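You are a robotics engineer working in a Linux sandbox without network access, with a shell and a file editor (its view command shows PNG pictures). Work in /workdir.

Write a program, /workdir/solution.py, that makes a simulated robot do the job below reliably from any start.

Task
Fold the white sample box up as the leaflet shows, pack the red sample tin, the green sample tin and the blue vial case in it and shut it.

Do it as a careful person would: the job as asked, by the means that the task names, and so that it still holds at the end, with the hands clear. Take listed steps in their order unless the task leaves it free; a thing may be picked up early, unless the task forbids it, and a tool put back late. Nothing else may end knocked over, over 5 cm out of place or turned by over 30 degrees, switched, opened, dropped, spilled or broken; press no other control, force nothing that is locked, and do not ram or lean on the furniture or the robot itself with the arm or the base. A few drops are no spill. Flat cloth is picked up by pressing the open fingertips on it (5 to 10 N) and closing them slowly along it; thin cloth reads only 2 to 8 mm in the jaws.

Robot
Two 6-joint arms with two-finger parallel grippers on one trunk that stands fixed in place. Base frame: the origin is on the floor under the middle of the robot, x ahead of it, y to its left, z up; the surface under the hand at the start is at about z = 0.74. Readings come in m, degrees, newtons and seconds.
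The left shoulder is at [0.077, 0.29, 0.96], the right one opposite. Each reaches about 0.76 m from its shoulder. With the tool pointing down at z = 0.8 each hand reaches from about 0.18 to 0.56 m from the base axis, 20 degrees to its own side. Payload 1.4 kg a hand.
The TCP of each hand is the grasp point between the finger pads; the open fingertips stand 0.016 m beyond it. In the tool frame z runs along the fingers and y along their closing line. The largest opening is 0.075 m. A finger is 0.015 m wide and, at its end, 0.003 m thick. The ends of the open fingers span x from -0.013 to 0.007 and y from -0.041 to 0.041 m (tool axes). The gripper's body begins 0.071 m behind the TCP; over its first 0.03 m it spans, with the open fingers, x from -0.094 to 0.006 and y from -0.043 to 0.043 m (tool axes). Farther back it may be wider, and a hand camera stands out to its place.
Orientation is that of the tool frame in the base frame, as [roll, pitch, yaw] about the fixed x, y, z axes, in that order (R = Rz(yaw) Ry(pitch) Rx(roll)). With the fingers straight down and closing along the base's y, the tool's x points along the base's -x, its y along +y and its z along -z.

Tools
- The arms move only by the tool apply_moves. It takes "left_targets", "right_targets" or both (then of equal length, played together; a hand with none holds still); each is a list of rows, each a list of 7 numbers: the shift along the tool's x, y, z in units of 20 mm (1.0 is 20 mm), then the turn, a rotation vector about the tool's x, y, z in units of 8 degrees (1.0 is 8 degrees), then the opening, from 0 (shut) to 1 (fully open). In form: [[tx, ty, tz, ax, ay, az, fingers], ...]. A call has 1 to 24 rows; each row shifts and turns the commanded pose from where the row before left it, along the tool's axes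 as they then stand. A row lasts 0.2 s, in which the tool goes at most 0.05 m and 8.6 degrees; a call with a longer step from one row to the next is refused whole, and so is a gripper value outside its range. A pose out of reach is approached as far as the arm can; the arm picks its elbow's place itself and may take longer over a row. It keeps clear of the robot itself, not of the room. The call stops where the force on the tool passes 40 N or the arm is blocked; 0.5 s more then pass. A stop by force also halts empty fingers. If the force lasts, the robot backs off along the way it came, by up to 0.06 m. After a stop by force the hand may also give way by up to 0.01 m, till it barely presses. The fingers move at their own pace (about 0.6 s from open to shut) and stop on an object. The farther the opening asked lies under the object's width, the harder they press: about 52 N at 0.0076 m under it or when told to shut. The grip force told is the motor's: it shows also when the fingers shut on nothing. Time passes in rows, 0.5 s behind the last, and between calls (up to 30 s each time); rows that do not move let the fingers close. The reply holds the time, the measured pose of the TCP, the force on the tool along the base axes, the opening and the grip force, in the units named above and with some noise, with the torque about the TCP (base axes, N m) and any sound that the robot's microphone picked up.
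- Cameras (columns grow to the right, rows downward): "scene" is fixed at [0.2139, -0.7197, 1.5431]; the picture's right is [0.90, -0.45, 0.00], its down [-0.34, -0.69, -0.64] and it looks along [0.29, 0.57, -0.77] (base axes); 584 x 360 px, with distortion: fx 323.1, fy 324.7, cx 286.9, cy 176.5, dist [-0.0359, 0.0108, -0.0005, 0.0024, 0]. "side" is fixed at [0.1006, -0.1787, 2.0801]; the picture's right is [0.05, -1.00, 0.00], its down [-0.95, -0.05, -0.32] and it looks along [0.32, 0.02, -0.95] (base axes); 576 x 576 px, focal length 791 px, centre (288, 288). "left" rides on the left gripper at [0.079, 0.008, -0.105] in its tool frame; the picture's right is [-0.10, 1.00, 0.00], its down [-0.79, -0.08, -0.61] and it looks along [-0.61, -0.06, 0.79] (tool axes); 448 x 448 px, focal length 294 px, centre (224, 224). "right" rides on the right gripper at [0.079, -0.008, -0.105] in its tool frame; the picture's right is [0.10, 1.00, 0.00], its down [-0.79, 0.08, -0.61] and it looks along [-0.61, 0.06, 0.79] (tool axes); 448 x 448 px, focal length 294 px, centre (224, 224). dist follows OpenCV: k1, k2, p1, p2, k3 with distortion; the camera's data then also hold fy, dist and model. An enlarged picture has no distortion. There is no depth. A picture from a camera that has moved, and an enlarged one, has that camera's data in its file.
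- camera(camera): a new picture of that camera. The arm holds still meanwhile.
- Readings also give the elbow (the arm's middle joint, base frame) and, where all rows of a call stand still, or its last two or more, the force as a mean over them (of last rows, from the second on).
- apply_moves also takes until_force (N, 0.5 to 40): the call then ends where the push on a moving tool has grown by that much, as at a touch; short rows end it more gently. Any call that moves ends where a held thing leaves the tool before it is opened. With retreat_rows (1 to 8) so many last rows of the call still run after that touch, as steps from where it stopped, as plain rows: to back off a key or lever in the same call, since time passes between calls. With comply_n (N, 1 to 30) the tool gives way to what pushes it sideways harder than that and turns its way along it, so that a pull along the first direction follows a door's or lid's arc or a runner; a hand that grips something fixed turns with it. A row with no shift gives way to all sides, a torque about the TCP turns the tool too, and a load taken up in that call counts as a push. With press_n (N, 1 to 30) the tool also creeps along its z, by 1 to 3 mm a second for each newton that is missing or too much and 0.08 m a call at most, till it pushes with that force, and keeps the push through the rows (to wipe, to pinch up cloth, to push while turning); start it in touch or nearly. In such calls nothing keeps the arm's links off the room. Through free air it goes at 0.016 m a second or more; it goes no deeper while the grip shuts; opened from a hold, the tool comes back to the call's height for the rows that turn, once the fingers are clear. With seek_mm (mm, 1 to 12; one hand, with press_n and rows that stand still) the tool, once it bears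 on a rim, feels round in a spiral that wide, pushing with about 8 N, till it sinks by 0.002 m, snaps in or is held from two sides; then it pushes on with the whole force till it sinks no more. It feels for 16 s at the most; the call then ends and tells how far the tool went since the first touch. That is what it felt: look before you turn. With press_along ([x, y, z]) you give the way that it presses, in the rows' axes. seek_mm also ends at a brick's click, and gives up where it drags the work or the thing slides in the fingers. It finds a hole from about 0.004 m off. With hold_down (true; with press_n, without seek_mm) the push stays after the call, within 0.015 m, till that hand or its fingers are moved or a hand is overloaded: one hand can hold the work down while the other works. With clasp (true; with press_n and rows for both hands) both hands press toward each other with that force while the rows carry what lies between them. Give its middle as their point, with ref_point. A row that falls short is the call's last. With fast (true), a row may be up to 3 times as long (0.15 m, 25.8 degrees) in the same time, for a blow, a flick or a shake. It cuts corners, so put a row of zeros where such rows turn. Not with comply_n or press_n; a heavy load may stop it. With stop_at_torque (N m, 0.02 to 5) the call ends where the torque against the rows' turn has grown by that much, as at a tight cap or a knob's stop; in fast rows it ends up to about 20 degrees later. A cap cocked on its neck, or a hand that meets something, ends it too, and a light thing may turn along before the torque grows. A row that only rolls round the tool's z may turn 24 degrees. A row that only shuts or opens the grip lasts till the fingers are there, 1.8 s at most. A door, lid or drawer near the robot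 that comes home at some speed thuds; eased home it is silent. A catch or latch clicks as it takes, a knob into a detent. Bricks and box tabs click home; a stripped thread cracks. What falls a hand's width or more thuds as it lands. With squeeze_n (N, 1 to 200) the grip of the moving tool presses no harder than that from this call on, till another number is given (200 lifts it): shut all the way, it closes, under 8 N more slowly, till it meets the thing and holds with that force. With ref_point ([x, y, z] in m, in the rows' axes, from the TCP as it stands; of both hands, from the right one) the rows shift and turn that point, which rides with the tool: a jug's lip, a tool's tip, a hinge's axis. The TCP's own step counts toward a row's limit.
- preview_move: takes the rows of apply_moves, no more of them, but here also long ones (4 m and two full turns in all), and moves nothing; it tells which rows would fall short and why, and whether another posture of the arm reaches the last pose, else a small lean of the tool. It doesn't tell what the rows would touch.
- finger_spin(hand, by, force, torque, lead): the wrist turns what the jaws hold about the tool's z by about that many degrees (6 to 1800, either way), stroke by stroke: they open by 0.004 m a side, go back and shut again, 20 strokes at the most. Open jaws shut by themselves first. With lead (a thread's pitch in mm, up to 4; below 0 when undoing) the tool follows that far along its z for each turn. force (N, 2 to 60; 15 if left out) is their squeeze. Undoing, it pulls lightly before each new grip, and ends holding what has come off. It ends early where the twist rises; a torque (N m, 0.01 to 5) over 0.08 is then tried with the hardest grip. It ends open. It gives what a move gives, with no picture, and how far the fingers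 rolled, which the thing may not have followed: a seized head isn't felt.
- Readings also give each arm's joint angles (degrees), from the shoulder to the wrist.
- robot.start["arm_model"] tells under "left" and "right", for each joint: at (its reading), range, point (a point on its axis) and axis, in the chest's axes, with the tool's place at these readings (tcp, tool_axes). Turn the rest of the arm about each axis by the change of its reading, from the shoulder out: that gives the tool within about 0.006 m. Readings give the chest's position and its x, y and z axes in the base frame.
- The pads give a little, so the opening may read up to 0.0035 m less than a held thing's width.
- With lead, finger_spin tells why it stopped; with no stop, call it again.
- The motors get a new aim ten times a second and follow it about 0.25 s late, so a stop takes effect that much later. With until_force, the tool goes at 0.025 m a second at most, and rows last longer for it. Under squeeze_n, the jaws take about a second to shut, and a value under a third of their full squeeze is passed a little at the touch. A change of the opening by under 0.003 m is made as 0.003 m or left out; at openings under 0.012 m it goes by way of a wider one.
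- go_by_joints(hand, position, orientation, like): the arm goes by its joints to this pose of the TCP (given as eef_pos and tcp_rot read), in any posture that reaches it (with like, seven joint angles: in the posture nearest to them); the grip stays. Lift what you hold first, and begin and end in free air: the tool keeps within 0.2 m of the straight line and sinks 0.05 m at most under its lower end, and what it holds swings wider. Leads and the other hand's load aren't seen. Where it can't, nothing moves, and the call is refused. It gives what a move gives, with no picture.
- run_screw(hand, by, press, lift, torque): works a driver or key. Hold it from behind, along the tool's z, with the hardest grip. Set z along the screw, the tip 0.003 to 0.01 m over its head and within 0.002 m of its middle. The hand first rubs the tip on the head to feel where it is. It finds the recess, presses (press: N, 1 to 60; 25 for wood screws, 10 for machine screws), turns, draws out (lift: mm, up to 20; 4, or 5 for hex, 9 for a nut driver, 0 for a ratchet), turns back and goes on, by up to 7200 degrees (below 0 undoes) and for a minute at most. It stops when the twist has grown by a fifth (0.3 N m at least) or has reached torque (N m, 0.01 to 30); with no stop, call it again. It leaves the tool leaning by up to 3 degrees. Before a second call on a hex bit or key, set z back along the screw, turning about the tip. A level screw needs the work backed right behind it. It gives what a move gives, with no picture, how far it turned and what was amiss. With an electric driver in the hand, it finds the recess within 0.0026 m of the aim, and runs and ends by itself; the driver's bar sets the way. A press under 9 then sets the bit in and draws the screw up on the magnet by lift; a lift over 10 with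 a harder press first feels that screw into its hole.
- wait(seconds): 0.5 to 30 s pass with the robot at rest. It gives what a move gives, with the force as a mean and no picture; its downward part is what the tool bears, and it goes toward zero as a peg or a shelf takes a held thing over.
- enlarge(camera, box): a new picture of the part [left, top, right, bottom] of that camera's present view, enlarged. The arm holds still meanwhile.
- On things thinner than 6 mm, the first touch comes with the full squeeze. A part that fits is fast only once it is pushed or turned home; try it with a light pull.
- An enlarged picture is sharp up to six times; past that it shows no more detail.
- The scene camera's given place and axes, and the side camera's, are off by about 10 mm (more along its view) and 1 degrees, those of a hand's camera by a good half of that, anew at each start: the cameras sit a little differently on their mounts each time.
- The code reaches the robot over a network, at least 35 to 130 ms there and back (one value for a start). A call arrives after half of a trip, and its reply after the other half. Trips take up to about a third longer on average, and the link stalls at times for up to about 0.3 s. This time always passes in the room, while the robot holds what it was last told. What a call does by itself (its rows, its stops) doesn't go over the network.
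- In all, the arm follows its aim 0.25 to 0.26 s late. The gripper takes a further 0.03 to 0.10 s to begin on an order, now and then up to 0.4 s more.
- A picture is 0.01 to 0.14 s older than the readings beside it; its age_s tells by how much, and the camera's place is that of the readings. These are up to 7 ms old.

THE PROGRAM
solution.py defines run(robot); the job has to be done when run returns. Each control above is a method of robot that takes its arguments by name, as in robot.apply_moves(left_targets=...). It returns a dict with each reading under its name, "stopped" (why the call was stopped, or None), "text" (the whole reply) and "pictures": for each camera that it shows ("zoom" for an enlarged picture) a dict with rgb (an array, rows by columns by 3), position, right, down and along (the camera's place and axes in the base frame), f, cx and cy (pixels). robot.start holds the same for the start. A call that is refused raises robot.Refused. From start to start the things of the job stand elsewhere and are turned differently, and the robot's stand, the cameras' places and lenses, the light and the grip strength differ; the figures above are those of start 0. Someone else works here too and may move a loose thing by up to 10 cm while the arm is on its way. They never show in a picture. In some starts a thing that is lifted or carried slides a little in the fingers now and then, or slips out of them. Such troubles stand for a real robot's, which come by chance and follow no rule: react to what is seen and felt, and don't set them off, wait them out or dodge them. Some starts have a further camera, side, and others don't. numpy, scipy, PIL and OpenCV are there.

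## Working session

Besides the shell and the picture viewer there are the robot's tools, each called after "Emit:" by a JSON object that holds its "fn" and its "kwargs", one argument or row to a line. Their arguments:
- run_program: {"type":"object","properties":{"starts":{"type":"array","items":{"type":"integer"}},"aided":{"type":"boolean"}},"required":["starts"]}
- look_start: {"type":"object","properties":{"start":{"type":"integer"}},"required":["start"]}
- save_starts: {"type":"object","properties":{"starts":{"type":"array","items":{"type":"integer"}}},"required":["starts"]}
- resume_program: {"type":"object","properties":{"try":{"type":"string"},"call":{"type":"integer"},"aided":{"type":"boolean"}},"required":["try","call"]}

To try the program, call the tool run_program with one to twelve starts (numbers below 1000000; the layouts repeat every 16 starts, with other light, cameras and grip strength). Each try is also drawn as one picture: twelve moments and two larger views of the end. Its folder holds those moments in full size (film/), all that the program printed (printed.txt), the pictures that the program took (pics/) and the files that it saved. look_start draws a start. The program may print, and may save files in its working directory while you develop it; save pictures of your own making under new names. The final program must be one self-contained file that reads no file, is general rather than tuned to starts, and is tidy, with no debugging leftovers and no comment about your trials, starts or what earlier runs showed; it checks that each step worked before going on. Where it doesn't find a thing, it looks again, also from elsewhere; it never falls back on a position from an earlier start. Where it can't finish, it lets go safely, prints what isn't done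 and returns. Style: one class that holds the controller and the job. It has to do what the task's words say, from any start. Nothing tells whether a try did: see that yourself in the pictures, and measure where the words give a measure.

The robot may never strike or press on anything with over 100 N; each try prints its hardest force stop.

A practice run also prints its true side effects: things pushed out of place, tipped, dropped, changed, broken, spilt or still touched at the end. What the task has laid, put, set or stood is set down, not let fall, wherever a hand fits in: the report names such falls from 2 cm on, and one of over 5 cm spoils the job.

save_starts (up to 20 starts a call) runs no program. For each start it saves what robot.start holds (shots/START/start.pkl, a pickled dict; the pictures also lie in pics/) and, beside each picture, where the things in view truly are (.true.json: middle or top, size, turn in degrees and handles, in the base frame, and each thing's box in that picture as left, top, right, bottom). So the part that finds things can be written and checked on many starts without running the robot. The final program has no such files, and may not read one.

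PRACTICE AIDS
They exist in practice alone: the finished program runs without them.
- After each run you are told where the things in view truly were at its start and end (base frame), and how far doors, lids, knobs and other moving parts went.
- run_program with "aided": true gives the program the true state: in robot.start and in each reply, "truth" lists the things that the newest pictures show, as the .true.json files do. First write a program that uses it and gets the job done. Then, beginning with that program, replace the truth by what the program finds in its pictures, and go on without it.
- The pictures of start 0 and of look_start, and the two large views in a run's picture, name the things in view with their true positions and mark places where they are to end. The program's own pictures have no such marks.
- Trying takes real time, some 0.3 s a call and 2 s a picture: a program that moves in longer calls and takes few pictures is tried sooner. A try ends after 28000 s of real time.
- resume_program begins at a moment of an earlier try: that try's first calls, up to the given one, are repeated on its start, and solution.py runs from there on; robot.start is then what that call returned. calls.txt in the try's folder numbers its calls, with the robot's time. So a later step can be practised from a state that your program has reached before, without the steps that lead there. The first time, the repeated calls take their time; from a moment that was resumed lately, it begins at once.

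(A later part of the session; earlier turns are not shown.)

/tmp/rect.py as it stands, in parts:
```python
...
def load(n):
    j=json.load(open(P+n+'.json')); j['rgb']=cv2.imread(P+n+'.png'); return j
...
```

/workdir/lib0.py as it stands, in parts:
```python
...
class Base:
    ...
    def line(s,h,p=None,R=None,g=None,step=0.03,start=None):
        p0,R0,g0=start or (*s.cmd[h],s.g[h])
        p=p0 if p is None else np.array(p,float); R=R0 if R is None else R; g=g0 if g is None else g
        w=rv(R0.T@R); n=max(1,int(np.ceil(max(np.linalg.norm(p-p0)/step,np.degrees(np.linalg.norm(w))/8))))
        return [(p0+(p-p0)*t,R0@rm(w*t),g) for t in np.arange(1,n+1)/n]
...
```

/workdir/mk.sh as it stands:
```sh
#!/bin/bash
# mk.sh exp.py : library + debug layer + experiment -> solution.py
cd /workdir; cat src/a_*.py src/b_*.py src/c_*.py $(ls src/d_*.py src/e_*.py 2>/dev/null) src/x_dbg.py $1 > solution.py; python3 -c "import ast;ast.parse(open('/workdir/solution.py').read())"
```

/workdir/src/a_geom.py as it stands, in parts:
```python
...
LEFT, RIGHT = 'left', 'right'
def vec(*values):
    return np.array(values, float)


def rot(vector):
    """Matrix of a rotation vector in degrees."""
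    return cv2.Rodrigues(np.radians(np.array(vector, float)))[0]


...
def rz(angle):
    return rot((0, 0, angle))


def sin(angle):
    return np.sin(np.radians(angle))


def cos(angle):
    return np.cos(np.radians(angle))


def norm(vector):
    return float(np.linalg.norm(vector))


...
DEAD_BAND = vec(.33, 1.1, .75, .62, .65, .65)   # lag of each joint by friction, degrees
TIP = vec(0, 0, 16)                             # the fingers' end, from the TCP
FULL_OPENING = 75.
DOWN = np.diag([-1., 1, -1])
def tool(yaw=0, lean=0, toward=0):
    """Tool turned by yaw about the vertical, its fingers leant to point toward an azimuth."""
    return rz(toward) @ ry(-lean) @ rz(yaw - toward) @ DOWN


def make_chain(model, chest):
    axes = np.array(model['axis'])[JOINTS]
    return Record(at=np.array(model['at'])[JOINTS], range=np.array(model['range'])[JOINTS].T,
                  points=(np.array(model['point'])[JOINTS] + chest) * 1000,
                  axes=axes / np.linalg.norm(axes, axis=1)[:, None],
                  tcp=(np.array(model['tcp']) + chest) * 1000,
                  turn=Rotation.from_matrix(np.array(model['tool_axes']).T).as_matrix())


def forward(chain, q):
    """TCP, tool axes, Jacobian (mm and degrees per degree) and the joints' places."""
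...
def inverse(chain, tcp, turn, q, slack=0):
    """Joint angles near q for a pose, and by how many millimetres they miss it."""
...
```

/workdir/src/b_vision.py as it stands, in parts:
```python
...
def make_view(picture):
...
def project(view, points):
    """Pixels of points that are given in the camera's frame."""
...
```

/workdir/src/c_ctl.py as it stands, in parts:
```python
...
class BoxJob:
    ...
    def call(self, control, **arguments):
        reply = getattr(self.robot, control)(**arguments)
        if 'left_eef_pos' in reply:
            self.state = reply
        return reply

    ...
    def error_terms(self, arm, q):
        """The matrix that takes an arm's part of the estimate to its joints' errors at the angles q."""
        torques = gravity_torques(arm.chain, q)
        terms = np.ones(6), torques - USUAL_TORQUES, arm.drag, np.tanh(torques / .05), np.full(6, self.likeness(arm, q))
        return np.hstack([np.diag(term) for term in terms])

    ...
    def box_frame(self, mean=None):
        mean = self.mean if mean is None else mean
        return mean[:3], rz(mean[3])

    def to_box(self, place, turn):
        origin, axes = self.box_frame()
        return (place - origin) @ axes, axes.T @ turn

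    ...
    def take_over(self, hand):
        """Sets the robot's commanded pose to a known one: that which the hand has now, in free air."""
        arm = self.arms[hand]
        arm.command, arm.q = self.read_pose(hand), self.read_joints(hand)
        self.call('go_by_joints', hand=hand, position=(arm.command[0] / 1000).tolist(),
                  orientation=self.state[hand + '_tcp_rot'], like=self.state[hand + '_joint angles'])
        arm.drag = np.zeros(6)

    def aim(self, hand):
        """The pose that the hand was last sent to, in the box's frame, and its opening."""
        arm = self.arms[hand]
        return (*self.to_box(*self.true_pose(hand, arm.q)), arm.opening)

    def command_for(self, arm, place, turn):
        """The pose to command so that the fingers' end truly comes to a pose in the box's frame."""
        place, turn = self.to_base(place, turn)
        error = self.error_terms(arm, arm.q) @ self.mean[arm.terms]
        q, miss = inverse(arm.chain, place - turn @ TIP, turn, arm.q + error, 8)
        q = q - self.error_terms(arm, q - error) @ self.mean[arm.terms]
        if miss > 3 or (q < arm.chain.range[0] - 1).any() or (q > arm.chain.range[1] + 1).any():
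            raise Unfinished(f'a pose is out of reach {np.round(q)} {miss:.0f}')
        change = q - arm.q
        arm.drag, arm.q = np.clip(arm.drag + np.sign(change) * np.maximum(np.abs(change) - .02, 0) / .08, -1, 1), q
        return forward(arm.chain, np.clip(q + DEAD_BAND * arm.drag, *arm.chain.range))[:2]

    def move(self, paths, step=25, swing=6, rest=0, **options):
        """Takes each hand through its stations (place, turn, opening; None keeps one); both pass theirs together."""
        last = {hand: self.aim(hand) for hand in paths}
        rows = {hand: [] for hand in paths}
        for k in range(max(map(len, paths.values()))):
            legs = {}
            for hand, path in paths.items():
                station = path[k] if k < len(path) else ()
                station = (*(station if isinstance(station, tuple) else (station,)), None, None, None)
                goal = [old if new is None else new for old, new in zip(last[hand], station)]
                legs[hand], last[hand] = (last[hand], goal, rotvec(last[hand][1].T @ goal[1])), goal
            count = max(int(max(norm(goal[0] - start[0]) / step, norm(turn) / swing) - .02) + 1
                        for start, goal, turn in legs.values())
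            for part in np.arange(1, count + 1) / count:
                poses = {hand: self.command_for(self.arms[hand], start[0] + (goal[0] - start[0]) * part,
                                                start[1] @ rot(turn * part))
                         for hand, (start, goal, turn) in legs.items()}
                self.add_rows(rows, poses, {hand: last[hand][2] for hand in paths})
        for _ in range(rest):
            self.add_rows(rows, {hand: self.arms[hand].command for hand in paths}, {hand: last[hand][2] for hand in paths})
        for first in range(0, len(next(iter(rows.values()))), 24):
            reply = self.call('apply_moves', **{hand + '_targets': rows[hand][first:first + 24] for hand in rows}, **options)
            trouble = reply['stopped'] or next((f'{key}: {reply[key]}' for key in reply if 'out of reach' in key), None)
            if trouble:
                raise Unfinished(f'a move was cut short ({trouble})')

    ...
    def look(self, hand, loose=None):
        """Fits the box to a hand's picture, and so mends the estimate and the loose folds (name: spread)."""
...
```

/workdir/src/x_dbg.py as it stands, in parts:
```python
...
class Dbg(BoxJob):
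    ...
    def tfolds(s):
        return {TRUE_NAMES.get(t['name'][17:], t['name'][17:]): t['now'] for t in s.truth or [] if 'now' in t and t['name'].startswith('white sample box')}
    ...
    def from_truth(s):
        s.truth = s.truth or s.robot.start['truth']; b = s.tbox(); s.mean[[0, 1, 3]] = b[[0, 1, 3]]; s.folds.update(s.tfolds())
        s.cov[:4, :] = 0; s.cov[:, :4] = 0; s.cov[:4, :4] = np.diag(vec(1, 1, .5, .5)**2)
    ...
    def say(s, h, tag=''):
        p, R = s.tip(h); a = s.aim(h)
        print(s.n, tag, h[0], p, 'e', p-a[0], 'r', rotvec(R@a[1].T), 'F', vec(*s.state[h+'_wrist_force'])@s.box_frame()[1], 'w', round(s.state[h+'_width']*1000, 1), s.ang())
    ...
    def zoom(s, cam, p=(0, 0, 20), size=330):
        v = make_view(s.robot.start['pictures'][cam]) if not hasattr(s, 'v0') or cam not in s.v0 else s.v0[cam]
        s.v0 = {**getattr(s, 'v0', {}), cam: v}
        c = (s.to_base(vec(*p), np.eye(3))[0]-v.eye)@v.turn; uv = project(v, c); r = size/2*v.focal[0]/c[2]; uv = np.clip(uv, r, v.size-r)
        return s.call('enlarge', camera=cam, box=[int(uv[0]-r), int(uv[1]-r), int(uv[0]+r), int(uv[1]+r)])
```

Emit:
{"fn": "run_program", "kwargs": {
  "starts": [1],
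  "aided": true
}}

```text
start 1: the program crashed; ended at 51 s after 28 calls; force stops 1, the hardest at 40 N; side effects: shipper is still touched; picture: runs/015_start1/film.png
truly, at the start (base frame, m): white sample box middle [0.413, -0.06, 0.741], turned -168.0 degrees; red sample tin middle [0.609, 0.261, 0.75], turned -163.0 degrees; white sample box inside top [0.413, -0.062, 0.743], turned -168.0 degrees; green sample tin middle [0.442, 0.226, 0.75], turned -116.0 degrees; blue vial case middle [0.313, 0.186, 0.75], turned -86.0 degrees; white sample box right side middle [0.304, -0.084, 0.741], turned to 0.0 degrees (shut 90.0, open 0.0); white sample box right back ear middle [0.327, -0.187, 0.741], turned to 0.0 degrees (shut 90.0, open 0.0); white sample box back wall middle [0.435, -0.164, 0.741], turned to -0.0 degrees (shut 90.0, open 0.0); white sample box right front ear middle [0.281, 0.021, 0.741], turned to -0.0 degrees (shut 90.0, open 0.0); white sample box inner wall middle [0.378, 0.098, 0.741], turned to 0.0 degrees (shut 90.0, open 0.0); white sample box front wall middle [0.39, 0.044, 0.741], turned to -0.0 degrees (shut 90.0, open 0.0); white sample box right lid wing middle [0.359, -0.287, 0.741], turned to 0.0 degrees (shut 90.0, open 0.0); white sample box wall top middle [0.384, 0.071, 0.741], turned to -0.0 degrees (shut 90.0, open 0.0); white sample box lid middle [0.457, -0.263, 0.741], turned to 0.0 degrees (shut 90.0, open 0.0); white sample box left side middle [0.521, -0.036, 0.741], turned to 0.0 degrees (shut 90.0, open 0.0); white sample box left back ear middle [0.544, -0.139, 0.741], turned to 0.0 degrees (shut 90.0, open 0.0)
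truly, at the end (base frame, m): white sample box middle [0.424, -0.075, 0.741], turned -167.0 degrees; red sample tin middle [0.609, 0.261, 0.75], turned -163.0 degrees; white sample box inside top [0.424, -0.076, 0.743], turned -167.0 degrees; green sample tin middle [0.442, 0.226, 0.75], turned -116.0 degrees; blue vial case middle [0.313, 0.186, 0.75], turned -86.0 degrees; white sample box front wall middle [0.4, 0.029, 0.742], turned to 0.6 degrees (shut 90.0, open 0.0); white sample box wall top middle [0.394, 0.056, 0.742], turned to -0.0 degrees (shut 90.0, open 0.0); white sample box right side middle [0.316, -0.099, 0.746], turned to 9.6 degrees (shut 90.0, open 0.0); white sample box inner wall middle [0.388, 0.083, 0.742], turned to -0.0 degrees (shut 90.0, open 0.0); white sample box right back ear middle [0.339, -0.202, 0.746], turned to 0.2 degrees (shut 90.0, open 0.0); white sample box right front ear middle [0.292, 0.006, 0.746], turned to -0.0 degrees (shut 90.0, open 0.0); white sample box left front ear middle [0.508, 0.055, 0.742], turned to 0.6 degrees (shut 90.0, open 0.0); white sample box left side middle [0.532, -0.05, 0.742], turned to 0.2 degrees (shut 90.0, open 0.0); white sample box back wall middle [0.447, -0.178, 0.742], turned to -0.0 degrees (shut 90.0, open 0.0); white sample box right lid wing middle [0.372, -0.302, 0.742], turned to 0.0 degrees (shut 90.0, open 0.0); white sample box left back ear middle [0.555, -0.153, 0.742], turned to 0.1 degrees (shut 90.0, open 0.0)
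truly, parts that move: white sample box right side turns from 90 (shut) to 0 (open) degrees: 0 at the start, 0 to 26.5 on the way, 9.6 at the end; white sample box right back ear turns from 90 (shut) to 0 (open) degrees: 0 at the start, 0 to 0.2 on the way, 0.2 at the end; white sample box back wall turns from 90 (shut) to 0 (open) degrees: -0 at the start, -0.2 to 0.2 on the way, -0 at the end; white sample box right front ear turns from 90 (shut) to 0 (open) degrees: -0 at the start, -0 to -0 on the way, -0 at the end; white sample box inner wall turns from 90 (shut) to 0 (open) degrees: 0 at the start, 0 to 0 on the way, -0 at the end; white sample box front wall turns from 90 (shut) to 0 (open) degrees: -0 at the start, -0 to 0.6 on the way, 0.6 at the end; white sample box right lid wing turns from 90 (shut) to 0 (open) degrees: 0 at the start, 0 to 0 on the way, 0 at the end; white sample box wall top turns from 90 (shut) to 0 (open) degrees: -0 at the start, -0 to -0 on the way, -0 at the end
-40.6    4.8] e [ -4.8 -10.6  52.9] r [-5.4  1.9  0.8] F [-4.5  1.  27.6] w 61.2 ns=26 | d [-0.2 0.1 -0.5 0.5] t0
10 open r [-109.6  -40.1    7.4] e [-10.8 -10.1  55.4] r [-5.1  3.3  0.4] F [-2.7  3.3 28.8] w 73.9 ns=7 | d [-0.2 0.1 -0.5 0.5] t0
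11 up r [-94.9 -29.3  80.9] e [ 4.   0.7 -1. ] r [ 0.4 -0.7 -0.2] F [-0.5  0.7 -1.7] w 75.1 ns=7 | d [-0.2 0.1 -0.5 0.5] t0
13 look l ok 179 / 180 dp [  3.6   9.9 -13.3] dr [ 5.6 -0.9 -2.1] 
15 look l ok 175 / 181 dp [-1.   0.4  0.1] dr [-0.   0.2 -0.1] 
16 hold l [ 0.2 59.3 -3.8] e [ 0.4 -8.9 31.3] r [-4.5  2.8 -0.5] F [-4.2  9.1 14.5] w 0.0 ns=7 | d [ 6.3 -10.2 -0.4 -0.4] t0
18 look r ok 179 / 185 dp [-3.6  4.3 -2.9] dr [0.6 1.  2.3] ns=7
19 in r [-113.5  -36.3   12.8] e [-22.5  -6.3  -6. ] r [-1.3  4.7 -0.2] F [-8.2 -0.1  6.8] w 75.1 ns=7 | d [ 6.8 -11.6 -0.5  0.3] t0
20 arc30 r [-98.4 -34.2  20.9] e [-13.6  -4.2  -7.6] r [-0.6  3.1  0.2] F [-2.2 -0.1 -3.1] w 75.1 ns=10 | d [ 7.8 -11.6 -0.5  0.3] t0
21 arc50 r [-85.9 -33.1  33.4] e [-9.4 -3.1 -5. ] r [-0.4  2.4  0.2] F [ 0.4  0.4 -2.5] w 75.1 ns=9 | d [ 10.8 -12.6  0.5  1.3] t0
22 off r [-115.8  -32.9   36.8] e [-4.3 -2.9 -1.6] r [-0.5  0.9  0.6] F [ 2.4  1.1 -1.7] w 75.1 ns=9 | d [ 10.8 -12.6  0.5  1.3] t0
25 th70 r [-98.9 -27.6  33. ] e [-1.5  2.4 -1.3] r [0.7 0.5 0.3] F [-3.6 -1.1  1. ] w 0.0 ns=10 | d [ 10.8 -13.6  0.5  1.3] t0
26 off r [-145.1  -31.    42.5] e [-2.7 -1.   0.1] r [-0.3  0.4  0.6] F [ 2.   1.1 -0.9] w 0.0 ns=10 | d [ 10.8 -13.6  0.5  1.3] t0
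   MSG 28 stops so far: 1, the hardest at 40 N
   MSG 28 stopped in row 4 (right hand): the force on the tool passed its limit at 40 N (the readings are from after the stop); the commanded pose is now the measured one
Traceback (most recent call last):
  File "solution.py", line 609, in run
    s.move({R: [(edge(a, 0, 40)+vec(-20, 0, 0), tool(60, 15, 0), 0), edge(a, 0, -12)+vec(-16, 0, 0)]})
    ~~~~~~^^^^^^^^^^^^^^^^^^^^^^^^^^^^^^^^^^^^^^^^^^^^^^^^^^^^^^^^^^^^^^^^^^^^^^^^^^^^^^^^^^^^^^^^^^^^
  File "solution.py", line 453, in move
    raise Unfinished(f'a move was cut short ({trouble})')
<run_path>.Unfinished: a move was cut short (stopped in row 4 (right hand): the force on the tool passed its limit at 40 N (the readings are from after the stop); the commanded pose is now the measured one)
```

```bash
cd /workdir; d=runs/015_start1; head -5 $d/printed.txt | cut -c1-150; python3 - <<'E'
import numpy as np
np.set_printoptions(precision=2,suppress=True,linewidth=200)
D=np.loadtxt('/workdir/runs/015_start1/log.txt'); q,qc,tau,qd,dr=[D[:,2+6*i:8+6*i] for i in range(5)]
e=qc-q
for j in range(6):
    k=np.polyfit(e[:,j],-tau[:,j],1); print(j,k,np.std(np.polyval(k,e[:,j])+tau[:,j]).round(3),np.std(tau[:,j]).round(2))
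for i in range(len(D)):
    if D[i,1]==1 or D[i,0] in(14,16): print(int(D[i,0]),int(D[i,1]),e[i],-tau[i],np.round(dr[i]).astype(int))
E
```

```text
4 look r ok 172 / 172 dp [-2.7 -9.3 -0.6] dr [-0.9  3.4 -2.9] 
6 look r ok 87 / 89 dp [-2.5 -9.3 -2. ] dr [-1.3  0.3 -0.5] ns=1
7 down r [-111.   -44.8   -5.9] e [ -7.1 -14.3  42.8] r [-6.6  0.9 -1.3] F [-12.2  -0.3  35.8] w 73.9  | d [ 0.8 0.1 -0.5 0.5] t0
8 close r [-107.4  -44.5   -5.7] e [ -3.6 -14.   43.1] r [-6.7  0.3 -1.2] F [-6.7  1.1 34. ] w 64.1  | d [-0.2 0.1 -0.5 0.5] t0
9 rolled r [-103.6  -40.6    4.8] e [ -4.8 -10.6  52.9] r [-5.4  1.9  0.8] F [-4.5  1.  27.6] w 61.2 ns=26 | d [-0.2 0.1 -0.5 0.5] t0
0 [ 0.9  -0.14] 0.349 0.63
1 [ 1.21 -0.18] 1.105 3.02
2 [ 1.41 -0.09] 0.519 1.15
3 [ 0.15 -0.14] 0.503 0.73
4 [0.21 0.07] 0.247 0.68
5 [ 0.13 -0.04] 0.083 0.13
3 1 [-0.29  1.01 -0.71 -0.38 -0.   -0.61] [ 0.11 -0.74 -1.64 -1.22 -0.06 -0.  ] [-1  1 -1 -1  0 -1]
5 1 [ 0.47  1.06  0.23 -0.55  0.7  -0.27] [ 0.18  0.67  0.43 -0.01 -0.11 -0.03] [ 1  1  1 -1  1  1]
7 1 [ -0.88   6.78   1.3  -12.9   -5.38  -1.9 ] [-1.71  9.23  1.85 -2.09 -1.25 -0.38] [ 1  1 -1 -1 -1  1]
8 1 [ -0.85   6.6    1.64 -12.65  -5.87  -1.72] [-1.22  8.92  2.93 -1.74 -0.98 -0.17] [ 1  1 -1 -1 -1  1]
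9 1 [ -1.14   6.34   2.06 -11.59  -4.12  -1.77] [-1.13  8.43  2.65 -2.28 -0.56 -0.31] [-1  1 -1  1 -1 -1]
10 1 [ -1.12   6.5    2.04 -12.84  -3.18  -1.88] [-1.48  9.18  3.71 -1.9  -0.35 -0.34] [-1  1 -1  1 -1 -1]
11 1 [-0.12 -1.17 -0.6   1.34 -0.65 -0.6 ] [-0.28 -0.48 -0.25  0.15  0.12 -0.01] [-1 -1 -1  1 -1 -1]
12 1 [-0.14 -1.03  0.42 -0.42  0.55  0.62] [-0.46  0.21  1.36  0.99  0.2   0.18] [-1 -1  1 -1  1  1]
14 0 [-0.28  0.52  0.39 -0.73 -0.92  0.66] [ 0.17 -0.11 -0.21 -0.16 -0.12  0.04] [-1  1  1 -1 -1  1]
14 1 [-0.12 -1.02  0.42 -0.42  0.55  0.64] [-0.1  -0.17  0.96  0.95  0.08  0.19] [-1 -1  1 -1  1  1]
16 0 [ 0.74  3.98  0.09 -3.37  4.82  0.12] [ 0.94  4.22 -0.17 -0.94  1.26 -0.13] [-1  1 -1 -1 -1  1]
16 1 [-0.11 -1.    0.39 -0.42  0.55  0.65] [-0.27  0.21  1.09  0.8   0.11  0.14] [-1 -1  1 -1  1  1]
17 1 [ 0.51  0.94  0.42 -0.97  0.97 -0.33] [ 0.18  0.61  0.39  0.02 -0.23  0.03] [ 1  1  1 -1  1 -1]
19 1 [-1.03  1.52 -1.17 -4.25  0.8  -2.12] [-0.9   0.4  -1.79 -1.4   0.29 -0.36] [-1  1 -1  1 -1 -1]
20 1 [-0.41 -1.42 -1.3  -1.41  0.71 -1.02] [-0.22 -1.18 -1.36 -0.54  0.35 -0.22] [-1 -1 -1  1 -1 -1]
21 1 [-0.27 -1.26 -0.93 -1.27  0.45 -0.76] [-0.02 -0.72 -0.39 -0.1   0.21 -0.09] [-1 -1 -1  1 -1 -1]
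22 1 [ 0.4  -0.92  0.35 -1.33  1.03  1.2 ] [-0.   -0.12  0.63  0.38  0.12  0.08] [ 1 -1  1 -1  1  1]
23 1 [ 0.33 -0.56 -0.61  2.01  0.63  0.84] [-0.01 -0.8  -0.96 -0.33  0.21 -0.01] [ 1 -1 -1  1  1  1]
24 1 [-0.2   2.28  0.41 -4.04 -0.33  0.  ] [-0.63  2.99  0.71 -0.77 -0.21 -0.01] [-1  1  1 -1 -1 -1]
25 1 [-0.34  1.02 -0.8   0.73  0.28 -0.57] [-0.2  -0.23 -1.22 -0.76  0.13 -0.11] [-1  1 -1  1 -1 -1]
26 1 [ 0.18 -0.88  0.54 -1.08  0.8   1.06] [-0.05  0.05  0.68  0.44  0.01  0.1 ] [ 1 -1  1 -1  1  1]
28 1 [-0.59  2.23  0.75 -4.03 -0.8  -0.6 ] [ 0.01  0.03  0.05  0.01 -0.04  0.01] [-1  1  1 -1  0 -1]
```

```bash
cd /workdir; python3 - <<'E'
p='src/a_geom.py'; t=open(p).read()
t=t.replace("TIP = vec(0, 0, 16) ","STIFFNESS = np.radians(vec(80, 80, 80, 10, 10, 10))  # of each joint's servo, N m a degree\nTIP = vec(0, 0, 16) ")
t=t.replace("def make_chain","""def push(x=0, y=0, z=0, at=(0, 0, 0)):
    \"\"\"The load (N and N m) of a force that the hand exerts at an offset from the fingers' end.\"\"\"
    return np.r_[x, y, z, np.cross(at, (x, y, z)) / 1000]


def make_chain""")
open(p,'w').write(t)
p='src/c_ctl.py'; t=open(p).read()
t=t.replace("        arm.drag = np.zeros(6)\n\n","        arm.drag, arm.load, arm.strain = np.zeros(6), push(), np.zeros(6)\n\n")
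t=t.replace('''box's frame, and its opening."""''','''box's frame, its opening and its load."""''')
t=t.replace("arm.q)), arm.opening)","arm.q)), arm.opening, arm.load)")
t=t.replace("def command_for(self, arm, place, turn):","def command_for(self, arm, place, turn, load):")
t=t.replace("truly comes to a pose in the box's frame.","truly comes to a pose in the box's frame and exerts a load.")
t=t.replace("""        q = q - self.error_terms(arm, q - error)""","""        force, torque = load.reshape(2, 3) @ self.box_frame()[1].T
        jacobian = forward(arm.chain, q)[2]
        strain = (np.degrees(jacobian[:3]).T @ force / 1000
                  + jacobian[3:].T @ (torque + np.cross(turn @ TIP, force) / 1000)) / STIFFNESS
        q = q - self.error_terms(arm, q - error)""")
t=t.replace("        change = q - arm.q\n","        change = q - arm.q + .1 * (strain - arm.strain)\n        arm.load, arm.strain = load, strain\n")
t=t.replace("np.clip(q + DEAD_BAND * arm.drag,","np.clip(q + strain + DEAD_BAND * arm.drag,")
t=t.replace("(place, turn, opening; None keeps one)","(place, turn, opening, load; None keeps one)")
t=t.replace("(station,)), None, None, None)","(station,)), None, None, None, None)")
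t=t.replace("norm(turn) / swing) - .02)","norm(turn) / swing, norm(goal[3][:3] - start[3][:3]) / 8) - .02)")
t=t.replace("start[1] @ rot(turn * part))","start[1] @ rot(turn * part), start[3] + (goal[3] - start[3]) * part)")
open(p,'w').write(t)
E
cat > exp/p6.py <<'E'


def run(robot):
    s = Dbg(robot); s.from_truth(); R = RIGHT; L = LEFT
    s.move({L: [(s.to_box(vec(300, 380, 950), DOWN))], R: [(vec(20, -20, 80), tool(0))]}, rest=3)
    s.look(R)
    sg = 1; nm = 'far side'; Y = -30; N = 22
    def pose(th, d, w, share=1):
        E = vec(sg*(86.5+49.3*cos(th)), Y, 49.3*sin(th)); I = vec(sg*(86.5-d), Y, 3)
        ph = np.degrees(np.arctan2(E[2]-I[2], abs(E[0]-I[0])))
        return ((E+I)/2, tool(90, ph, 90-90*sg), w, push(0, 0, -N, (I-E)/2*share))
    for k in range(3):
        p, T, w, ld = pose(0, 20, 75, 0); p = p+vec(sg*2, 0, 0)
        s.move({R: [(p+vec(0, 0, 60), tool(90), 75), (p+vec(0, 0, 25), T)]}, rest=2, squeeze_n=200); s.look(R, {nm: 3})
        s.move({R: [p, (p, T, w, ld)]}, step=12); s.say(R, 'down')
        s.move({R: [(p-vec(sg*2, 0, 0), None, 0)]}, rest=4, squeeze_n=12); s.say(R, 'close')
        for th in (15, 30, 45, 60, 75):
            s.move({R: [pose(th, 20, 0)]}, swing=4); s.say(R, 'rolled')
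            if s.tfolds()[nm] < th/2: break
        s.call('enlarge', camera=R, box=[130, 120, 370, 360])
        s.move({R: [(None, None, 75, push())]}, squeeze_n=200); s.say(R, 'open')
        s.move({R: [s.aim(R)[0]+vec(0, 0, 70)]}); s.say(R, 'up'); s.from_truth()
        if s.folds[nm] > 15: break
    else: return
    s.zoom('scene'); s.call('wait', seconds=5); s.say(R, 'wait')
    for th in (90, 105, 120, 135):
        s.move({R: [(vec(100, Y, 80), tool(90), 75)]}, rest=2, squeeze_n=200); s.look(R, {nm: 4})
        s.move({R: [vec(104, Y, 12)]}); s.move({R: [(vec(86, Y, 10), None, 0)]}, step=4, rest=2, squeeze_n=30); s.say(R, 'grip')
        if s.state['right_width'] > .01 or s.state['right_width'] < .001: break
        s.move({R: [(vec(86.5+12*cos(th), Y, 12*sin(th)), tool(90, th-90, 0), None, push(0, 0, -4))]}, rest=1); s.say(R, f'th{th}')
        s.move({R: [(None, None, 50, push())]}, squeeze_n=200); a = s.aim(R); s.move({R: [a[0]-a[1][:, 2]*70]}); s.say(R, 'up')
        s.zoom('scene'); s.from_truth()
E
./mk.sh exp/p6.py
```

```text
(no output)
```

Emit:
{"fn": "run_program", "kwargs": {
  "starts": [15],
  "aided": true
}}

```text
start 15: the program ran to its end; ended at 31 s after 20 calls; force stops 0; side effects: shipper left side is still touched; picture: runs/016_start15/film.png
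truly, at the start (base frame, m): white sample box middle [0.353, -0.045, 0.741], turned -172.0 degrees; red sample tin middle [0.588, 0.24, 0.75], turned 145.0 degrees; white sample box inside top [0.353, -0.047, 0.743], turned -172.0 degrees; green sample tin middle [0.267, 0.242, 0.75], turned -108.0 degrees; blue vial case middle [0.358, 0.295, 0.75], turned -3.0 degrees; white sample box right side middle [0.243, -0.061, 0.741], turned to 0.0 degrees (shut 90.0, open 0.0); white sample box right front ear middle [0.228, 0.045, 0.741], turned to -0.0 degrees (shut 90.0, open 0.0); white sample box front wall middle [0.338, 0.06, 0.741], turned to -0.0 degrees (shut 90.0, open 0.0); white sample box wall top middle [0.334, 0.088, 0.741], turned to -0.0 degrees (shut 90.0, open 0.0); white sample box inner wall middle [0.33, 0.115, 0.741], turned to 0.0 degrees (shut 90.0, open 0.0); white sample box right back ear middle [0.258, -0.166, 0.741], turned to 0.0 degrees (shut 90.0, open 0.0); white sample box back wall middle [0.368, -0.15, 0.741], turned to -0.0 degrees (shut 90.0, open 0.0); white sample box left side middle [0.463, -0.029, 0.741], turned to 0.0 degrees (shut 90.0, open 0.0); white sample box left front ear middle [0.447, 0.077, 0.741], turned to -0.0 degrees (shut 90.0, open 0.0); white sample box left back ear middle [0.478, -0.134, 0.741], turned to 0.0 degrees (shut 90.0, open 0.0); white sample box right lid wing middle [0.283, -0.268, 0.741], turned to 0.0 degrees (shut 90.0, open 0.0)
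truly, at the end (base frame, m): white sample box middle [0.319, -0.053, 0.741], turned -170.0 degrees; red sample tin middle [0.588, 0.24, 0.75], turned 145.0 degrees; white sample box inside top [0.319, -0.055, 0.743], turned -170.0 degrees; green sample tin middle [0.267, 0.242, 0.75], turned -108.0 degrees; blue vial case middle [0.358, 0.295, 0.75], turned -3.0 degrees; white sample box left side middle [0.428, -0.034, 0.749], turned to 17.5 degrees (shut 90.0, open 0.0); white sample box left back ear middle [0.445, -0.138, 0.749], turned to 0.1 degrees (shut 90.0, open 0.0); white sample box left front ear middle [0.409, 0.072, 0.749], turned to -0.0 degrees (shut 90.0, open 0.0); white sample box back wall middle [0.337, -0.158, 0.742], turned to 0.0 degrees (shut 90.0, open 0.0); white sample box left lid wing middle [0.455, -0.243, 0.742], turned to 0.0 degrees (shut 90.0, open 0.0); white sample box front wall middle [0.301, 0.052, 0.742], turned to 0.1 degrees (shut 90.0, open 0.0); white sample box wall top middle [0.296, 0.079, 0.742], turned to -0.0 degrees (shut 90.0, open 0.0); white sample box lid middle [0.355, -0.257, 0.742], turned to -0.0 degrees (shut 90.0, open 0.0); white sample box inner wall middle [0.291, 0.106, 0.742], turned to 0.0 degrees (shut 90.0, open 0.0); white sample box right side middle [0.21, -0.072, 0.742], turned to 0.1 degrees (shut 90.0, open 0.0); white sample box right back ear middle [0.228, -0.176, 0.742], turned to 0.2 degrees (shut 90.0, open 0.0)
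truly, parts that move: white sample box right side turns from 90 (shut) to 0 (open) degrees: 0 at the start, 0 to 0.1 on the way, 0.1 at the end; white sample box right front ear turns from 90 (shut) to 0 (open) degrees: -0 at the start, -0 to -0 on the way, -0 at the end; white sample box front wall turns from 90 (shut) to 0 (open) degrees: -0 at the start, -0 to 0.1 on the way, 0.1 at the end; white sample box wall top turns from 90 (shut) to 0 (open) degrees: -0 at the start, -0 to -0 on the way, -0 at the end; white sample box inner wall turns from 90 (shut) to 0 (open) degrees: 0 at the start, 0 to 0 on the way, 0 at the end; white sample box right back ear turns from 90 (shut) to 0 (open) degrees: 0 at the start, 0 to 0.2 on the way, 0.2 at the end; white sample box back wall turns from 90 (shut) to 0 (open) degrees: -0 at the start, -0 to 0.1 on the way, 0 at the end; white sample box left side turns from 90 (shut) to 0 (open) degrees: 0 at the start, 0 to 30.7 on the way, 17.5 at the end
4 look r ok 164 / 165 dp [-1.1 -7.4 -3.5] dr [-1.4  2.   0.1] 
6 look r ok 156 / 174 dp [ 3.5 -3.5  2.1] dr [-0.2  0.1  0.4] fs=1
7 down r [100.3 -29.6  -3.5] e [-2.9  0.4 -5. ] r [-0.3  0.1 -0.4] F [-1.8 -0.3 23.9] w 74.5  | d [ 0.6 0.3 -0.5 0.1] t0
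8 close r [100.9 -29.9  -4.2] e [ 0.6  0.5 -3.9] r [ 0.  -0.5 -0.5] F [ 1.5 -1.6 20. ] w 68.0  | d [ 1.6 0.3 -0.5 0.1] t0
9 rolled r [100.8 -28.2   2.9] e [ 0.4  1.8 -5. ] r [ 1.1  0.3 -0.5] F [ 3.9  1.2 18. ] w 67.3 fs=14 | d [ 1.6 0.3 -0.5 0.1] t0
10 rolled r [ 97.7 -26.9   9.2] e [-0.2  3.1 -4.7] r [ 1.8  0.  -0.1] F [ 3.7  1.5 18.5] w 65.0 fs=31 | d [ 1.6 0.3 -0.5 0.1] t0
11 rolled r [ 87.6 -26.    8.8] e [ -6.4   4.  -10.2] r [2.2 1.3 0.2] F [ 3.2  1.2 16.4] w 45.2 fs=17 | d [-0.4 0.3 -0.5 0.1] t0
13 open r [102.5 -27.7  24.3] e [8.6 2.3 5.3] r [ 0.8 -2.5 -0.3] F [ 0.  -1.2 -1.2] w 74.9 fs=17 | d [-1.4 0.3 -0.5 0.1] t0
14 up r [ 99.6 -30.8  92.9] e [ 5.7 -0.8  4. ] r [ 0.  -1.6 -0.2] F [ 0.8 -0.3 -1.8] w 74.9 fs=17 | d [-1.4 0.3 0.5 0.1] t0
16 wait r [ 96.8 -33.4  91.8] e [ 1.6 -2.7  2.8] r [-0.7 -0.6 -0.2] F [ 0.9 -0.9 -1.3] w 74.9 fs=17 | d [0. 0. 0.5 0. ] t0
18 look r ok 201 / 203 dp [-1.1  0.3 -0.3] dr [-0.2  0.2 -0.1] fs=18
20 grip r [ 86.4 -30.2   8.3] e [ 0.4 -0.2 -1.7] r [ 0.3 -0.1 -0.1] F [ 2.6  0.7 -1. ] w 30.0 fs=18 | d [-32.  -7.7 -0.5  2. ] t0
```

```bash
cd /workdir
cat > off.py <<'E'
import os,sys,glob,pickle,json
os.chdir('/workdir')
for _f in sorted(glob.glob('src/[a-e]_*.py')): exec(open(_f).read())
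np.set_printoptions(precision=1,suppress=True,linewidth=200)
def loadpic(f):
    f=f.rsplit('.',1)[0]; j=json.load(open(f+'.json')); j['rgb']=cv2.imread(f+'.png')[...,::-1]; return j
LAY=np.load('layouts.npy')
def tile(ims,cols,w,out='v/a.png'):
    ims=[cv2.resize(i,(w,int(i.shape[0]*w/i.shape[1])),interpolation=cv2.INTER_AREA) for i in ims]; h=max(i.shape[0] for i in ims)
    M=np.zeros((h*((len(ims)+cols-1)//cols),w*cols,3),np.uint8)
    for k,i in enumerate(ims): M[k//cols*h:k//cols*h+i.shape[0],k%cols*w:k%cols*w+w]=i
    cv2.imwrite(out,M)
ST=pickle.load(open('shots/1/start.pkl','rb'))
CH={h:make_chain(ST['arm_model'][h],vec(*ST['chest position'])) for h in (LEFT,RIGHT)}
def reach(h,box,p,T,q=None):
    "joint angles and the least margin to a limit (deg); box=(x,y,yaw)"
    B=rz(box[2]); P=vec(box[0],box[1],740)+B@p; T=B@T; c=CH[h]
    q,m=inverse(c,P-T@TIP,T,c.at if q is None else q,30)
    if m>1 or q[2]<2: return q,-99
    return q,min((q-c.range[0]).min(),(c.range[1]-q).min(),(q[2]-25)/2)
E
cat > /tmp/t5.py <<'E'
exec(open('/workdir/off.py').read())
P={'ns':((-86.5,0),180,49.3),'fs':((86.5,0),0,49.3),'nw':((-82.3,-221),180,40.6),'fw':((82.3,-221),0,40.6),'fl':((0,-283.2),-90,40.1),'in':((0,137.5),90,46.4)}
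for box in [(x,y,w) for w in (0,) for x in (380,410,440,470) for y in (-150,-100,-50,0)]+[(420,-80,w) for w in (-15,15,30)]:
    o=[]
    for n,(H,az,L) in P.items():
        for h in (RIGHT,LEFT):
            if h==LEFT and n not in('ns','in','fs'): continue
            best=(-1,0)
            for yaw in (az+90,az-90):
                u=rz(az)[:,0]; I=vec(*H,3)-u*(70-L); q=None; last=-1
                for ph in range(0,61,5):
                    q,m=reach(h,box,I+(35-ph/4)*(u*cos(ph)+vec(0,0,sin(ph))),tool(yaw,ph,az),q)
                    if m<6: break
                    last=ph
                best=max(best,(last,(yaw+180)%360-180))
            o.append(f'{n}{h[0].upper()} {best[0]:2d}'+(f'({best[1]})' if n in('fl','in') else ''))
    print(box,' '.join(o))
E
python3 /tmp/t5.py; python3 - <<'E'
import json,glob,numpy as np
np.set_printoptions(precision=2,suppress=True,linewidth=200)
L=np.load('/workdir/layouts.npy')
for s in range(16):
    T={}
    for f in glob.glob(f'/workdir/shots/{s}/pics/*.true.json'):
        for t in json.load(open(f))['things']: T[t['name']]=t
    print(s,L[s,:2],round(np.degrees(L[s,2])),[(n[0]+n.split()[-1][0],*T[n]['centre'][:2]) for n in sorted(T) if 'box' not in n and 'centre' in T[n]])
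E
```

```text
(380, -150, 0) nsR 40 nsL -1 fsR 60 fsL -1 nwR 45 fwR 60 flR 60(0) inR 60(0) inL 15(0)
(380, -100, 0) nsR 40 nsL 10 fsR 60 fsL -1 nwR 45 fwR 55 flR 60(0) inR 60(0) inL 20(0)
(380, -50, 0) nsR 35 nsL 25 fsR 60 fsL -1 nwR 45 fwR 60 flR 60(0) inR -1(0) inL 30(0)
(380, 0, 0) nsR 30 nsL 30 fsR -1 fsL -1 nwR 45 fwR 60 flR 60(0) inR -1(0) inL 40(0)
(410, -150, 0) nsR 35 nsL -1 fsR 60 fsL -1 nwR 40 fwR 60 flR 60(0) inR 60(0) inL  5(0)
(410, -100, 0) nsR 35 nsL  5 fsR 60 fsL -1 nwR 40 fwR 60 flR 60(0) inR -1(0) inL 20(0)
(410, -50, 0) nsR 30 nsL 20 fsR -1 fsL -1 nwR 40 fwR 60 flR 60(0) inR -1(0) inL 25(0)
(410, 0, 0) nsR 25 nsL 25 fsR -1 fsL -1 nwR 40 fwR 60 flR 60(0) inR -1(0) inL 35(0)
(440, -150, 0) nsR 35 nsL -1 fsR 60 fsL -1 nwR 35 fwR 60 flR 60(0) inR 60(0) inL  0(0)
(440, -100, 0) nsR 30 nsL -1 fsR 60 fsL -1 nwR 35 fwR 60 flR 60(0) inR -1(0) inL 10(0)
(440, -50, 0) nsR 25 nsL 10 fsR -1 fsL -1 nwR 35 fwR 60 flR 60(0) inR -1(0) inL 20(0)
(440, 0, 0) nsR 20 nsL 20 fsR -1 fsL -1 nwR 35 fwR 60 flR 55(0) inR -1(0) inL 30(0)
(470, -150, 0) nsR 30 nsL -1 fsR 60 fsL -1 nwR 30 fwR 60 flR 60(0) inR -1(0) inL -1(0)
(470, -100, 0) nsR 25 nsL -1 fsR -1 fsL -1 nwR 30 fwR 60 flR 60(0) inR -1(0) inL  0(0)
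(470, -50, 0) nsR 20 nsL  5 fsR -1 fsL -1 nwR 30 fwR 60 flR 60(0) inR -1(0) inL 10(0)
(470, 0, 0) nsR 15 nsL 15 fsR -1 fsL -1 nwR 30 fwR 60 flR 50(0) inR -1(0) inL 20(0)
(420, -80, -15) nsR 35 nsL 15 fsR -1 fsL -1 nwR 50 fwR 60 flR 60(0) inR -1(0) inL 10(0)
(420, -80, 15) nsR 35 nsL -1 fsR 60 fsL -1 nwR 30 fwR 60 flR 60(0) inR 60(0) inL 20(0)
(420, -80, 30) nsR 30 nsL -1 fsR 60 fsL -1 nwR 20 fwR -1 flR -1(0) inR 60(0) inL 25(-180)
0 [ 0.51 -0.2 ] -14 [('bc', 0.654, 0.147), ('gt', 0.47, 0.084), ('rt', 0.554, 0.121)]
1 [ 0.41 -0.06] -348 [('bc', 0.313, 0.186), ('gt', 0.442, 0.226), ('rt', 0.609, 0.261)]
2 [ 0.46 -0.2 ] -344 [('bc', 0.637, -0.03), ('gt', 0.484, 0.089), ('rt', 0.646, 0.112)]
3 [ 0.46 -0.24] -11 [('bc', 0.557, 0.104), ('gt', 0.39, 0.223), ('rt', 0.377, 0.067)]
4 [ 0.45 -0.24] -337 [('bc', 0.649, 0.095), ('gt', 0.448, 0.02), ('rt', 0.398, 0.11)]
5 [ 0.49 -0.26] -359 [('bc', 0.597, 0.014), ('gt', 0.501, 0.12), ('rt', 0.477, -0.009)]
6 [ 0.35 -0.14] -336 [('bc', 0.432, 0.291), ('gt', 0.516, 0.075), ('rt', 0.654, 0.135)]
7 [ 0.46 -0.03] -354 [('bc', 0.657, 0.014), ('gt', 0.63, 0.142), ('rt', 0.415, 0.246)]
8 [ 0.51 -0.04] -331 [('bc', 0.551, 0.266), ('gt', 0.413, 0.282), ('rt', 0.384, 0.182)]
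9 [ 0.39 -0.34] -6 [('bc', 0.509, 0.11), ('gt', 0.264, 0.038), ('rt', 0.404, 0.111)]
10 [ 0.48 -0.11] -3 [('bc', 0.47, 0.178), ('gt', 0.348, 0.104), ('rt', 0.591, 0.116)]
11 [ 0.47 -0.18] -355 [('bc', 0.623, 0.126), ('gt', 0.517, 0.145), ('rt', 0.405, 0.253)]
12 [ 0.41 -0.13] -27 [('bc', 0.514, 0.268), ('gt', 0.512, 0.163), ('rt', 0.34, 0.133)]
13 [ 0.43 -0.22] -30 [('bc', 0.497, 0.069), ('gt', 0.409, 0.101), ('rt', 0.355, 0.218)]
14 [ 0.45 -0.04] -21 [('bc', 0.55, 0.235), ('gt', 0.458, 0.22), ('rt', 0.385, 0.234)]
15 [ 0.35 -0.05] -352 [('bc', 0.358, 0.295), ('gt', 0.267, 0.242), ('rt', 0.588, 0.24)]
```

```bash
cd /workdir; cat > /tmp/t6.py <<'E'
exec(open('/workdir/off.py').read())
ims=[]
for s in range(16):
    v=make_view(loadpic(f'shots/{s}/pics/000_side.png'))
    xs=np.arange(850,80,-2.);ys=np.arange(420,-660,-2.); G=np.stack(np.broadcast_arrays(xs[:,None],ys[None],740.),-1)
    uv=project(v,(G-v.eye)@v.turn).astype(np.float32); im=cv2.remap(np.ascontiguousarray(v.rgb[...,::-1]),uv[...,0],uv[...,1],cv2.INTER_LINEAR)
    for x in (200,300,400,500,600,700): cv2.line(im,(0,int((850-x)/2)),(540,int((850-x)/2)),(0,200,255) if x==300 else (90,90,0),1)
    cv2.line(im,(210,0),(210,400),(90,90,0),1); cv2.putText(im,str(s),(5,25),0,.8,(0,0,255),2); ims.append(im)
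tile(ims,4,480)
E
python3 /tmp/t6.py
```

```text
(no output)
```

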